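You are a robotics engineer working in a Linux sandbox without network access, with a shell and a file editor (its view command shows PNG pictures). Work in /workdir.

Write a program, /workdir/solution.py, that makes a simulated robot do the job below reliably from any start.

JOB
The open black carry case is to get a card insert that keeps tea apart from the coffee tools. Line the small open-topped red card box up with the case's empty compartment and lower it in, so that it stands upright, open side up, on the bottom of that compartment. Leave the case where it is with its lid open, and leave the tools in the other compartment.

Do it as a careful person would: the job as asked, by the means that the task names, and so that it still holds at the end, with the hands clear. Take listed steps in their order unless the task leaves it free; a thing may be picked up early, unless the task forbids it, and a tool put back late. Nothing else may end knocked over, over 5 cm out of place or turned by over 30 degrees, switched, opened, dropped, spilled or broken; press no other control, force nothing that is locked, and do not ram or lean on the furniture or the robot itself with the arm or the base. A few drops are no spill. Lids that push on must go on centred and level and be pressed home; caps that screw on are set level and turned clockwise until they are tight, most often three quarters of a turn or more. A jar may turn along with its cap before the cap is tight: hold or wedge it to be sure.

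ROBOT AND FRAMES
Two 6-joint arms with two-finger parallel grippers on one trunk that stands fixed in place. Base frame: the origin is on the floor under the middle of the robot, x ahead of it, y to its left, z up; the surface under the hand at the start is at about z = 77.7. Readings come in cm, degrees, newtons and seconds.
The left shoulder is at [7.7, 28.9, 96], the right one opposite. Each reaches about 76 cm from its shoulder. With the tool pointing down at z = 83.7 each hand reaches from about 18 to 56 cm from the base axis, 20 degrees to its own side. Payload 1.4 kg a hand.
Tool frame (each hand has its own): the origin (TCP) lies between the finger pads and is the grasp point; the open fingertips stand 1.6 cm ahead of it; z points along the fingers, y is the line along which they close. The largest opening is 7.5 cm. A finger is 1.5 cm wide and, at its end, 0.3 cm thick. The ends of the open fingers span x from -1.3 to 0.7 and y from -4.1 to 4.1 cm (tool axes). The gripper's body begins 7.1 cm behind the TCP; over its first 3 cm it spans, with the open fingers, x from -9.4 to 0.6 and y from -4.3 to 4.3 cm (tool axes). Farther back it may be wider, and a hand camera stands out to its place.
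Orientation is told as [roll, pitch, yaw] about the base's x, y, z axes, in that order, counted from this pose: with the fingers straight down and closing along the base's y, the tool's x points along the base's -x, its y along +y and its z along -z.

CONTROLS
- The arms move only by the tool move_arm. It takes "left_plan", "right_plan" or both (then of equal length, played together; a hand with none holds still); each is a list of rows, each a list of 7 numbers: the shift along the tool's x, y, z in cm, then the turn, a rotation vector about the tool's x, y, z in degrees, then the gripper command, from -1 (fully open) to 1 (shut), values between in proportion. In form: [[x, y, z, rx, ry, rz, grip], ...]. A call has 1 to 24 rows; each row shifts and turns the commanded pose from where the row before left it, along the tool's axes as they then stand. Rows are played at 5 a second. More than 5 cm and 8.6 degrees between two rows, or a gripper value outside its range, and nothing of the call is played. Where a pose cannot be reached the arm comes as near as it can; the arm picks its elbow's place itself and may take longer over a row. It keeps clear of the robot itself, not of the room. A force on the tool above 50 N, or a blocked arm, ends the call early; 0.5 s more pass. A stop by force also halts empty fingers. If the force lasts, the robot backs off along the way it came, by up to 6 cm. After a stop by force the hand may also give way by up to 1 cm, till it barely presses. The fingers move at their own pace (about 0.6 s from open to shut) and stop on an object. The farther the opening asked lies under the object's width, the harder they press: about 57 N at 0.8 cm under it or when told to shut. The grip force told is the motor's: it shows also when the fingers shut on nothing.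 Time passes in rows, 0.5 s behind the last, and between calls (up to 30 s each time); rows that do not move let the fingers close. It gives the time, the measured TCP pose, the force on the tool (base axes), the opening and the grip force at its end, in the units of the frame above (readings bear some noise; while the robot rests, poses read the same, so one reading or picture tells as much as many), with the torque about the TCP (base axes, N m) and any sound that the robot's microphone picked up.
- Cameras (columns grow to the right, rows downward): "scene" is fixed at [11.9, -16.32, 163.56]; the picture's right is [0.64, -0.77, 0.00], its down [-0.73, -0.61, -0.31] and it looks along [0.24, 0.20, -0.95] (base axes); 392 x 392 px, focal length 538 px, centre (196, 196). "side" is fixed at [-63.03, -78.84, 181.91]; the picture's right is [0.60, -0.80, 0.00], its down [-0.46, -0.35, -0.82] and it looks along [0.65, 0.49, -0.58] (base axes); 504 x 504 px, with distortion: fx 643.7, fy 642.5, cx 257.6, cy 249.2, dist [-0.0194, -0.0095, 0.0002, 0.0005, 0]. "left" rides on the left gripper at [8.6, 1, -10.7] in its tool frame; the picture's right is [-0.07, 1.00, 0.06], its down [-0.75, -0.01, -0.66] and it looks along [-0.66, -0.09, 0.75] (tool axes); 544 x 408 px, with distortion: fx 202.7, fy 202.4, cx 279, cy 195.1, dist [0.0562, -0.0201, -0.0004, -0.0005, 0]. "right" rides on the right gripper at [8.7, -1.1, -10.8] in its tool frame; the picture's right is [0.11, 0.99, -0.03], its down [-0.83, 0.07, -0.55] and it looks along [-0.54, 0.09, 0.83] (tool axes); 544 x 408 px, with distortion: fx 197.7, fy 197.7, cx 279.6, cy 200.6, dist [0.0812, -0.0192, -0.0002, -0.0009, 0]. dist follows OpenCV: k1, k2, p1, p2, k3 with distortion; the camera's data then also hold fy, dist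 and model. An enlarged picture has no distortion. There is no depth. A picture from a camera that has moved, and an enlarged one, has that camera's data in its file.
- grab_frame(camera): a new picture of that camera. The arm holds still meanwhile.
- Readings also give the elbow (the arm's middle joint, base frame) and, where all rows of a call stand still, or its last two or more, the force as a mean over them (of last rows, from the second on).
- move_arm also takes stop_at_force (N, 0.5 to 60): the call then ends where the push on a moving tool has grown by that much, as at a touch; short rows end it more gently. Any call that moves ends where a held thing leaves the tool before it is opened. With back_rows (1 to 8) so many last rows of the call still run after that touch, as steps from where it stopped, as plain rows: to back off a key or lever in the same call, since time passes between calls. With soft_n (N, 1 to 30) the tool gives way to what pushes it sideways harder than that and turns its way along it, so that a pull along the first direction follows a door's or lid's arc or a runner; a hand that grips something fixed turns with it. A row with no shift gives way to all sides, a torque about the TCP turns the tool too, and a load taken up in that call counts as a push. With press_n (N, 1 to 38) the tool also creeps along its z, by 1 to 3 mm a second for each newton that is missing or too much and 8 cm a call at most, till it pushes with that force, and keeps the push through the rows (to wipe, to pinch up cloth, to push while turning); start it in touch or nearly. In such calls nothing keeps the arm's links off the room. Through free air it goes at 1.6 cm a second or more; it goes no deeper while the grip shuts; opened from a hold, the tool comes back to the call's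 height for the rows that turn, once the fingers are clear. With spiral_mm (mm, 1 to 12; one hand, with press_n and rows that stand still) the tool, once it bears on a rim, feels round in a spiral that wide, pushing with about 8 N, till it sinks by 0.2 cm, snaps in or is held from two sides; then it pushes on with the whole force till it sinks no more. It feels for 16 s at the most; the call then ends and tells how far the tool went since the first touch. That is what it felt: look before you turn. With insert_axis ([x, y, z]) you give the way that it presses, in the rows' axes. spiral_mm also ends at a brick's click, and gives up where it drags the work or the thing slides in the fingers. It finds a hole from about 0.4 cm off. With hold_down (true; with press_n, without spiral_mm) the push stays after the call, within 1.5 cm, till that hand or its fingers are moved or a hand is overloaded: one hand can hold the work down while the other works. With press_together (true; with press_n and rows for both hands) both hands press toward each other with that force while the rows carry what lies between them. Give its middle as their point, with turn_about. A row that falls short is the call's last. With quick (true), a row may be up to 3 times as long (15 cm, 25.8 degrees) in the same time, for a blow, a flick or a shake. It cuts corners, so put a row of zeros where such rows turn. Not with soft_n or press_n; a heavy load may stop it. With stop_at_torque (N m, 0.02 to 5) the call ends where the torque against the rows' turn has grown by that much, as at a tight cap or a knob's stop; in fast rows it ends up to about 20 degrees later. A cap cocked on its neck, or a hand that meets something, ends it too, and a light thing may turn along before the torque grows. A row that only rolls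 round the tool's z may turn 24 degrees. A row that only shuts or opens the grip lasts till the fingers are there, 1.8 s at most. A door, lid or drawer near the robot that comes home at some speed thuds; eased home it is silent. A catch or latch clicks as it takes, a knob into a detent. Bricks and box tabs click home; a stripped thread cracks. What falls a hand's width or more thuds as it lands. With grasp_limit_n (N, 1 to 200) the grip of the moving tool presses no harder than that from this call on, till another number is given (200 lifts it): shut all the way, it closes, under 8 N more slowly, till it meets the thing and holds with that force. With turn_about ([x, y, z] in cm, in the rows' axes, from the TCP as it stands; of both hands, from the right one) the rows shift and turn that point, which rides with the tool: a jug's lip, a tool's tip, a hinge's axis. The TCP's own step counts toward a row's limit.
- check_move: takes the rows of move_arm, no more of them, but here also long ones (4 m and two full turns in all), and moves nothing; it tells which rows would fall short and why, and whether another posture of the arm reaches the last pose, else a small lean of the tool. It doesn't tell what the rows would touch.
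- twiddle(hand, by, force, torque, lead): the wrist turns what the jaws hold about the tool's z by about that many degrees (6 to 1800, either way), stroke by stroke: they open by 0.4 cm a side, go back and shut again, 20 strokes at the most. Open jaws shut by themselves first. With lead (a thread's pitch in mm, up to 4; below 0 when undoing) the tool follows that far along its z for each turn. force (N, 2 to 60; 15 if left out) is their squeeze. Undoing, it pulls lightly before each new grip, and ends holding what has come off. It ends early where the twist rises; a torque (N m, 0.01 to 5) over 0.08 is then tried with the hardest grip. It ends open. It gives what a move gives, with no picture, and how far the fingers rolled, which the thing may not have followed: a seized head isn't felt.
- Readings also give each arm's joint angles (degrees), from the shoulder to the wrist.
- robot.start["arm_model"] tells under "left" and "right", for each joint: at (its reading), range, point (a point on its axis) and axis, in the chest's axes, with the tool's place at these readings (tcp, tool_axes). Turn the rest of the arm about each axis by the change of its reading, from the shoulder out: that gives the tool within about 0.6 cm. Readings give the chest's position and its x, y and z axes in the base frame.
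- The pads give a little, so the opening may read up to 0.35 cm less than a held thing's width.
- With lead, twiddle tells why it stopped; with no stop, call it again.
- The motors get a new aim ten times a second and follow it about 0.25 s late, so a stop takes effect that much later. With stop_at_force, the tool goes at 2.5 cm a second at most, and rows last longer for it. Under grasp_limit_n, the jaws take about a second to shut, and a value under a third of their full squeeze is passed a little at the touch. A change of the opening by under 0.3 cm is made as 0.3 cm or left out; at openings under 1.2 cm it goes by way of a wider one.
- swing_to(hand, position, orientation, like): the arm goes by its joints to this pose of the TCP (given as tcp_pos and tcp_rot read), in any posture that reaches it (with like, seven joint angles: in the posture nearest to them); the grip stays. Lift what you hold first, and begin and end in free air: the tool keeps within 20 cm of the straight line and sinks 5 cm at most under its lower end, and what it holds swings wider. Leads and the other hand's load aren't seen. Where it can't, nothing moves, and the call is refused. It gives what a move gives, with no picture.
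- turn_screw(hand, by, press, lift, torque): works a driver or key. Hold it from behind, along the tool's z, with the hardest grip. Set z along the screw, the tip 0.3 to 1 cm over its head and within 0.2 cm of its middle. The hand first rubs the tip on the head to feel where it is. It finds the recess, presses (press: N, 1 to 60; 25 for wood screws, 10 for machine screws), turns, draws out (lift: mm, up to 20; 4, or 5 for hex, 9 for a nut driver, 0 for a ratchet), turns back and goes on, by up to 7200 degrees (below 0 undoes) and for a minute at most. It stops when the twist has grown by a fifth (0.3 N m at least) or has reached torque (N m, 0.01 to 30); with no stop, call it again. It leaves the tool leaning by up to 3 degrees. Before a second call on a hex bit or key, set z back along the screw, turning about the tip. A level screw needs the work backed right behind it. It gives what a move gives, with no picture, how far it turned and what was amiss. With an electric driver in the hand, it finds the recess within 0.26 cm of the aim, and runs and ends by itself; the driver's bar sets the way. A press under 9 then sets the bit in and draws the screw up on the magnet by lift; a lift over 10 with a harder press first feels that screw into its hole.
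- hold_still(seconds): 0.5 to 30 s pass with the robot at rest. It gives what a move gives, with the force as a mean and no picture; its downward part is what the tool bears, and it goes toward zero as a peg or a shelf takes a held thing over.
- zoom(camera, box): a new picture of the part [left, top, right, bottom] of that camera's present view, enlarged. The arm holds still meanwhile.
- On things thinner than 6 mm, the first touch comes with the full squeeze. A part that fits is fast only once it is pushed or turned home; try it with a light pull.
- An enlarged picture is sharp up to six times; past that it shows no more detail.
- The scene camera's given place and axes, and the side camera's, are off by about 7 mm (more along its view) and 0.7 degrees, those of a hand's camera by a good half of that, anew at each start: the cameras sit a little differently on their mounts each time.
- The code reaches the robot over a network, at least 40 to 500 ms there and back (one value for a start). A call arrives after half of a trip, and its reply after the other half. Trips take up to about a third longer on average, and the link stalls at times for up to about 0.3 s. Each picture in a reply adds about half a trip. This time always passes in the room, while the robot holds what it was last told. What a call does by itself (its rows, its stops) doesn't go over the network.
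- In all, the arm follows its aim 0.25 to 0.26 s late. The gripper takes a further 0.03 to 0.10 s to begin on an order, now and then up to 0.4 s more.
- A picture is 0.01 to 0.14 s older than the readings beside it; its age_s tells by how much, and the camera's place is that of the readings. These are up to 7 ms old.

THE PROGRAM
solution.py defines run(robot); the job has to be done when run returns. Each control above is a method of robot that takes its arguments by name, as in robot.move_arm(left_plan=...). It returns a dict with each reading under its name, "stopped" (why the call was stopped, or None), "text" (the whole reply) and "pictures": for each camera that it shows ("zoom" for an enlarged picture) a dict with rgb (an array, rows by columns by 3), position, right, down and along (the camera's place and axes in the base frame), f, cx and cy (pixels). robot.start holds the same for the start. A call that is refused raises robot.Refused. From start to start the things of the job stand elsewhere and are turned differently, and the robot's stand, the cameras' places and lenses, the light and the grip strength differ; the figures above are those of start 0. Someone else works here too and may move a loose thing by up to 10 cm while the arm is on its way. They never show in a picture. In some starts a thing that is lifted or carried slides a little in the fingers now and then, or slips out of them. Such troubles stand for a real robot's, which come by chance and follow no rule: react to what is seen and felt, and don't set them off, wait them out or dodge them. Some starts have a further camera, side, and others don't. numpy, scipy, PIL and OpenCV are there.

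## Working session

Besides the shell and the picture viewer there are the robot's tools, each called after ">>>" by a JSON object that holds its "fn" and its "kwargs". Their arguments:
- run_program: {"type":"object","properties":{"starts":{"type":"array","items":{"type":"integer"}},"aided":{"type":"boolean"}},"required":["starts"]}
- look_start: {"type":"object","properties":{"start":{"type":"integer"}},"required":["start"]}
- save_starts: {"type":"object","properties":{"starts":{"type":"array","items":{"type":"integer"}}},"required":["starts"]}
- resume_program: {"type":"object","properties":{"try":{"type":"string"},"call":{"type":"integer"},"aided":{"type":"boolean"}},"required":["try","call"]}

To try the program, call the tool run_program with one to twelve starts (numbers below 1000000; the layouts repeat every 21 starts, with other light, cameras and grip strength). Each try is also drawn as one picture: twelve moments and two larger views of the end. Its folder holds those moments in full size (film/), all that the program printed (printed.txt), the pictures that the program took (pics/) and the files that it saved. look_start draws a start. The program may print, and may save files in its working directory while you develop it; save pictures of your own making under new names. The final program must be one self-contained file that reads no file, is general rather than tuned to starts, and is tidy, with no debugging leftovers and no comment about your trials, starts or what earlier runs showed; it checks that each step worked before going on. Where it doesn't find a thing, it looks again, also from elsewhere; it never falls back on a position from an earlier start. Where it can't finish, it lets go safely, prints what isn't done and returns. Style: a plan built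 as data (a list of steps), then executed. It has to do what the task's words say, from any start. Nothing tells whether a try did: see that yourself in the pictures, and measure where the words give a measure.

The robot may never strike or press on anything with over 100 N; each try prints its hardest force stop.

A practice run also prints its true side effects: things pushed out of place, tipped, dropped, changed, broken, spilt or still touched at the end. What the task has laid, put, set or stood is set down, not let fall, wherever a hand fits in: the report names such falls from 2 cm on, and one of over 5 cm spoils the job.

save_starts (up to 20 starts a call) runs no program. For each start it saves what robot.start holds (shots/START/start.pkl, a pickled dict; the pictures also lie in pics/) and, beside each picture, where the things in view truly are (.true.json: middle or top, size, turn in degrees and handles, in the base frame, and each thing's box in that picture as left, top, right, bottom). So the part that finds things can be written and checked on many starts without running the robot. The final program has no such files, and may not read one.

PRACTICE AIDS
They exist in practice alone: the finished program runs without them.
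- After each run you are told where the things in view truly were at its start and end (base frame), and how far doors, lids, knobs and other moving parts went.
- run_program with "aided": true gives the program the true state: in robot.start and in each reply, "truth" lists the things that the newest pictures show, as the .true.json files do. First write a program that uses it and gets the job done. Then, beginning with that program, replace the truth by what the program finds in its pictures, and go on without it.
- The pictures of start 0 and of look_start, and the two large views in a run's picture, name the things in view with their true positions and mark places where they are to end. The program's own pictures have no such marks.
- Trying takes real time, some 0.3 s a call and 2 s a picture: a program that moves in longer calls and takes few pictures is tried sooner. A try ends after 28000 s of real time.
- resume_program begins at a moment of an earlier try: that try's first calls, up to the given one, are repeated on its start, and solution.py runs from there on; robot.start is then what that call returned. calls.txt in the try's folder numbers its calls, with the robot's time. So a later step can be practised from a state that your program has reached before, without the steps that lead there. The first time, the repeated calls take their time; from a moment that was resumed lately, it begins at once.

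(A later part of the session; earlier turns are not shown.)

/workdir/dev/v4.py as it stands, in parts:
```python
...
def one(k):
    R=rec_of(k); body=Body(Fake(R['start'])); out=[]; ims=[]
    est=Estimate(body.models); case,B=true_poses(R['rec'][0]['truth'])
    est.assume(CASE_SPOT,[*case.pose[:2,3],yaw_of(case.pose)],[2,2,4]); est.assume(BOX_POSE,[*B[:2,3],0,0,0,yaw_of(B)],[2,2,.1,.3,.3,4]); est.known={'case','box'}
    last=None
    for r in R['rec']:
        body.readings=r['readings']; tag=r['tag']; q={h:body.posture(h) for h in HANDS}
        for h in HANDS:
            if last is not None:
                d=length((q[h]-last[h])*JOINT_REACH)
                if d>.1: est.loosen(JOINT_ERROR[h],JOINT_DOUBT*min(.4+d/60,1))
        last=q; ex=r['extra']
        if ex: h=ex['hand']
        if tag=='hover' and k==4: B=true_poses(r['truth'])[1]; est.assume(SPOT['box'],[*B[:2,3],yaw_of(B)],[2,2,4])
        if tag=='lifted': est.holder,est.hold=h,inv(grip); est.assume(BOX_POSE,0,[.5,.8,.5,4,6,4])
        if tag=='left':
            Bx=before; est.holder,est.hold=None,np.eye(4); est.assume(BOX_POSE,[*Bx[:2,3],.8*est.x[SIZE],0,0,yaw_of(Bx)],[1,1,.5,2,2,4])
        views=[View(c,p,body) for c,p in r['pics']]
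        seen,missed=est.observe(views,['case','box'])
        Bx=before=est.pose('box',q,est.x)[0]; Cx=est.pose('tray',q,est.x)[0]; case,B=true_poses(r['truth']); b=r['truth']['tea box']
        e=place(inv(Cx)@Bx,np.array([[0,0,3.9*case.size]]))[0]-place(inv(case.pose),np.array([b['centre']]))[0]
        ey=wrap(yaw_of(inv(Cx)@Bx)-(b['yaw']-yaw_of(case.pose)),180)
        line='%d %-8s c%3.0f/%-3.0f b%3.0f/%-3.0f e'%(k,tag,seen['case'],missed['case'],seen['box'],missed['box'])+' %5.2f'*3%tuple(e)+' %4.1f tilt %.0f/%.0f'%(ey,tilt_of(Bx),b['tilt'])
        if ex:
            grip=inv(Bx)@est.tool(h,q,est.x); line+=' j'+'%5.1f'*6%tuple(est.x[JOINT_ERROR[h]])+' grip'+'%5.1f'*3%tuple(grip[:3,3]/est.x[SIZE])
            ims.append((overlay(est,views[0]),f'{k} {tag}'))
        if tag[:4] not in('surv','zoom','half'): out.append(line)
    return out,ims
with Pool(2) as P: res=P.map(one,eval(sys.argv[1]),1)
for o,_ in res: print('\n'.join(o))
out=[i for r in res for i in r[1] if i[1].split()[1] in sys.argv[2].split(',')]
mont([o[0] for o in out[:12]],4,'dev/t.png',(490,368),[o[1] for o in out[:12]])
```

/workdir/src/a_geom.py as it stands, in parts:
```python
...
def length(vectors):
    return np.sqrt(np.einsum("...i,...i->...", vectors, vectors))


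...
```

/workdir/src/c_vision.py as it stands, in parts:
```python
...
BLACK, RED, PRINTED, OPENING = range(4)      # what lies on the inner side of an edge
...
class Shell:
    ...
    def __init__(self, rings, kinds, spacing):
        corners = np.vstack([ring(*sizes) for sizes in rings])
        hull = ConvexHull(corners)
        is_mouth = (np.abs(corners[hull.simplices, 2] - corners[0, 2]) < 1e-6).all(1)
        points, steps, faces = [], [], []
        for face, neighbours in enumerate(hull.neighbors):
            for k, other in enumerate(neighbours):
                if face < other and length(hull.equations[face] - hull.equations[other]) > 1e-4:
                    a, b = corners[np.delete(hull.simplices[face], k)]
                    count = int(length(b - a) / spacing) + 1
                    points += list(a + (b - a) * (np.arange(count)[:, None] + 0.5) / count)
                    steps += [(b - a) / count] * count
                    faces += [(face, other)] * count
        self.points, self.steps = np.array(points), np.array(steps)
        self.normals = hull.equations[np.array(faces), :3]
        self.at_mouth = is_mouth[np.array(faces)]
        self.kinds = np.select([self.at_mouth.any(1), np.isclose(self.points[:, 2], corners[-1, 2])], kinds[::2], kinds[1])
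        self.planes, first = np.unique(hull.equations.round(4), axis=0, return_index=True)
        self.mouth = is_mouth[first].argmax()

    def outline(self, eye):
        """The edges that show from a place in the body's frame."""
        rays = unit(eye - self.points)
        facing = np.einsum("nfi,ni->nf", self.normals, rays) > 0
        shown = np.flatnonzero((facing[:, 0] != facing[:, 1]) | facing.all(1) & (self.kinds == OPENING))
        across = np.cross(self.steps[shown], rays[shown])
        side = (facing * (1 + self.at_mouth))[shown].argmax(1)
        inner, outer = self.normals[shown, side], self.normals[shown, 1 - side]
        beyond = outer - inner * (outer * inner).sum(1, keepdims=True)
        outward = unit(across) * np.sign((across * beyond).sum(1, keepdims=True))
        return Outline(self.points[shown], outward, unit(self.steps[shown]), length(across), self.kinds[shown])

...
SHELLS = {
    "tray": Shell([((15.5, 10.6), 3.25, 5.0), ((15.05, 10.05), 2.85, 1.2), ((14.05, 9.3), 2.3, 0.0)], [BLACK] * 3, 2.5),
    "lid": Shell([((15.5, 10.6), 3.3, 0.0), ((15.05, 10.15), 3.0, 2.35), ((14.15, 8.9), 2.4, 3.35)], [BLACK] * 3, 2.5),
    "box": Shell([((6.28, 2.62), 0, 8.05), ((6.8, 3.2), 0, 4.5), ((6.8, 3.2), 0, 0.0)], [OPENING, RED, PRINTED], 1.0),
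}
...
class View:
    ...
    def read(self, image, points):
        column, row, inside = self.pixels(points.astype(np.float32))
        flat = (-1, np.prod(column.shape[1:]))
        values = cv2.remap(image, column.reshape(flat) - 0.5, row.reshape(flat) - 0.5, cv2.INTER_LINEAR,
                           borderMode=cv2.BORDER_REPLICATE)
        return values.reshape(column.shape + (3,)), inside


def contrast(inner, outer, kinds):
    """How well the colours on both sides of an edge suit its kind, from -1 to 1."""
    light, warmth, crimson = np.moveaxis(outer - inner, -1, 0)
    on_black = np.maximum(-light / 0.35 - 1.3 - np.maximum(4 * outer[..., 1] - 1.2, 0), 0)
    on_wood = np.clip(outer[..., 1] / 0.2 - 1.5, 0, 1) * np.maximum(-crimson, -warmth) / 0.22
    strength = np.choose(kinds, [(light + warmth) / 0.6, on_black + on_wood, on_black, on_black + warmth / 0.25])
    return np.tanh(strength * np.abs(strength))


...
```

View /workdir/dev/t.png

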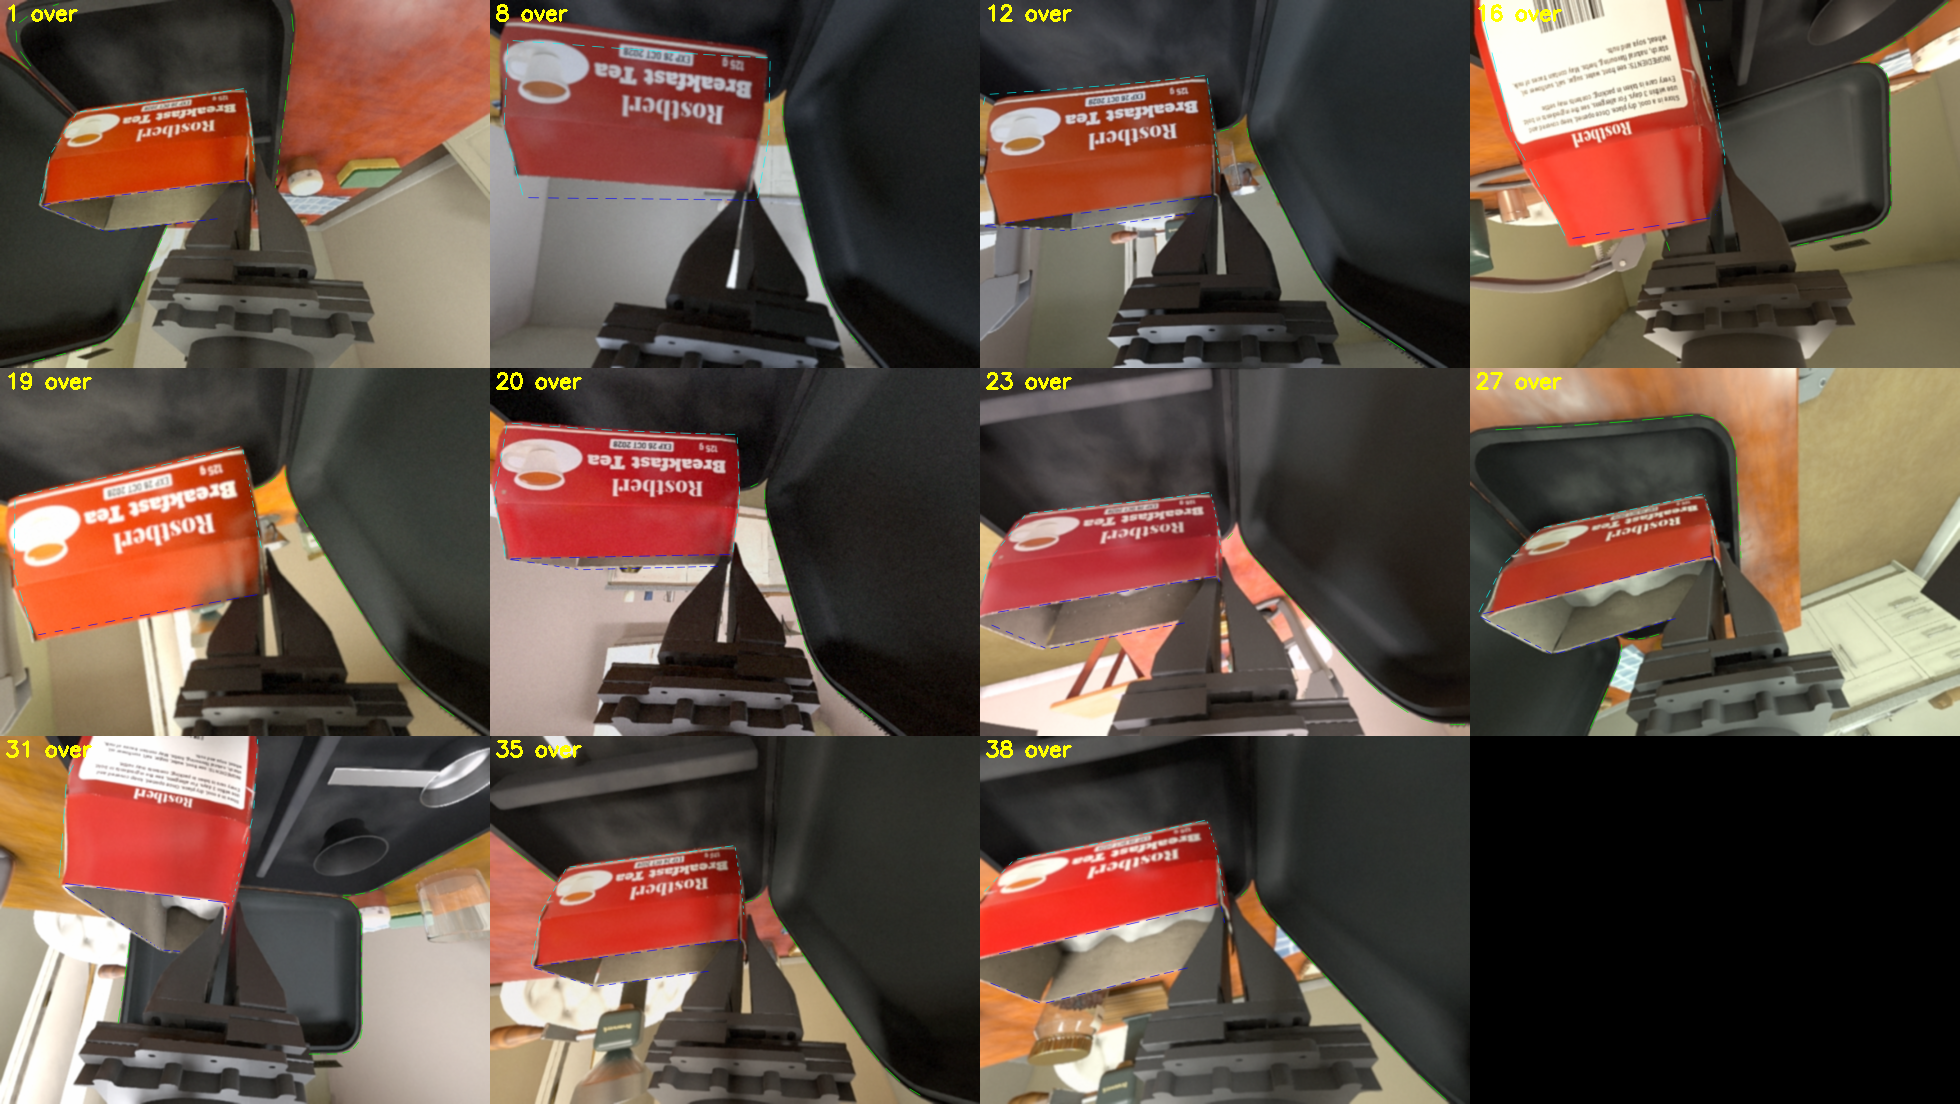

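```bash
cd /workdir
python - <<'EOF'
p='src/c_vision.py'; s=open(p).read()
s=s.replace("((6.28, 2.62), 0, 8.05)","((6.28, 2.62), 0, 8.15)").replace("((15.5, 10.6), 3.25, 5.0)","((15.5, 10.6), 3.25, 5.1)")
s=s.replace('''        self.kinds = np.select([self.at_mouth.any(1), np.isclose(self.points[:, 2], corners[-1, 2])], kinds[::2], kinds[1])
''','''        self.kinds = np.select([self.at_mouth, np.isclose(self.points[:, 2:], corners[-1, 2])], kinds[::2], kinds[1])
''')
s=s.replace("facing.all(1) & (self.kinds == OPENING))","facing.all(1) & (self.kinds == OPENING).any(1))").replace("length(across), self.kinds[shown])","length(across), self.kinds[shown, side])")
s=s.replace('''    on_wood = np.clip(outer[..., 1] / 0.2 - 1.5, 0, 1) * np.maximum(-crimson, -warmth) / 0.22
    strength = np.choose(kinds, [(light + warmth) / 0.6, on_black + on_wood, on_black, on_black + warmth / 0.25])
''','''    less_red = np.maximum(-crimson, -warmth) / 0.22
    strength = np.choose(kinds, [(light + warmth) / 0.6, on_black + less_red, on_black, on_black + warmth / 0.25])
''')
open(p,'w').write(s)
p='dev/v4.py'; s=open(p).read()
s=s.replace("min(.4+d/60,1)","min(.2+d/70,.8)").replace("for o,_ in res: print('\\n'.join(o))","for o,_ in res: print('\\n'.join(l[:52]+l[-20:] for l in o if l.split()[1] in sys.argv[3].split(',')))")
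open(p,'w').write(s)
EOF
python dev/v4.py RECS[1:] at at,lifted,seated
```

```text
1 at       c 21/0   b 10/0   e -0.13  0.20 -0.05  1. grip -6.3  0.1  6.6
1 lifted   c 29/0   b  5/0   e -0.29  0.40 -0.01 -0. grip -6.6 -0.0  6.4
1 seated   c 91/0   b 33/0   e  0.04  0.14  0.21  1. grip -6.5  0.1  6.2

8 at       c 31/0   b 10/0   e  0.36  0.19  0.07 -0. grip -6.9  0.4  8.4
8 lifted   c 26/0   b  1/0   e  0.34 -0.08  0.05 -0. grip -6.4  0.4  8.4
8 seated   c 80/0   b 18/0   e  0.08  0.05  0.46 -1. grip -6.2  0.4  8.4
12 at       c 20/0   b  0/25  e  0.19 -0.10 -0.04  0 grip -6.4  0.3  7.2
12 lifted   c 13/0   b  2/0   e  0.29 -0.23  0.19  0 grip -6.7  0.1  6.9
12 seated   c 54/0   b 24/25  e  0.10  0.00  0.23  0 grip -6.7  0.2  6.7
16 at       c 27/0   b  3/0   e -0.03  0.12  0.03 -0 grip  0.1 -2.8  7.2
16 lifted   c 30/0   b  3/0   e -0.03  0.31  0.15  0 grip  0.3 -2.7  7.0
16 seated   c 61/0   b 13/10  e -0.32  0.30 -0.39  0 grip  0.3 -3.0  7.0
19 at       c 17/0   b 14/0   e  0.01 -0.17  0.05  0 grip -7.1 -0.6  6.8
19 lifted   c  5/0   b  5/0   e  0.18 -0.07  0.28 -1 grip -6.7 -0.7  6.7
19 seated   c 53/0   b 18/7   e  0.28 -0.00  0.09  0 grip -6.7 -0.3  6.6
20 at       c 34/0   b 11/21  e -0.05  0.09  0.13  0 grip  7.1 -1.0  8.2
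20 lifted   c 23/0   b  0/19  e -0.45  0.17  0.04 -1 grip  7.1 -1.0  8.2
20 seated   c101/0   b 18/0   e -0.02  0.02  0.25  0 grip  6.7 -0.4  8.3
23 at       c 13/0   b  5/0   e -0.35 -0.29 -0.03 -0 grip  5.3  0.4  6.2
23 lifted   c 18/0   b  4/0   e -0.23 -0.04  0.10  1 grip  6.3  0.4  6.4
23 seated   c 63/0   b 10/16  e -0.35  0.11  0.12  0 grip  6.6  0.6  6.4
27 at       c 10/0   b  7/20  e  0.64 -0.10  0.05  2 grip -5.9 -0.7  7.0
27 lifted   c  7/0   b 11/0   e -0.08  0.03  0.07  0 grip -6.5 -1.2  6.9
27 seated   c 77/0   b 35/0   e -0.13 -0.01  0.22  0 grip -6.6 -0.9  6.6
31 at       c 16/0   b 11/0   e -0.12 -0.27  0.02 -0 grip  0.5 -2.6  6.7
31 lifted   c 16/0   b  4/0   e  0.22 -0.19 -0.02 -1 grip  0.5 -3.1  6.8
31 seated   c 90/0   b 13/0   e  0.08 -0.11  0.15  0 grip  0.2 -2.9  6.6
35 at       c 24/0   b 18/0   e -0.16 -0.34 -0.05  0 grip -7.4 -0.6  6.5
35 lifted   c 22/0   b 10/0   e -0.04 -0.37  0.02 -0 grip -6.7 -0.6  6.5
35 seated   c 62/0   b 41/0   e  0.25  0.04  0.03  1 grip -6.8 -0.6  6.4
38 at       c  8/2   b 10/0   e  0.03  0.01  0.08  0 grip -6.8 -0.0  6.8
38 lifted   c 10/0   b 10/0   e  0.19 -0.00  0.07 -0 grip -6.7 -0.1  6.7
38 seated   c 48/0   b 37/0   e  0.18 -0.03  0.16  0 grip -6.8 -0.2  6.6
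```

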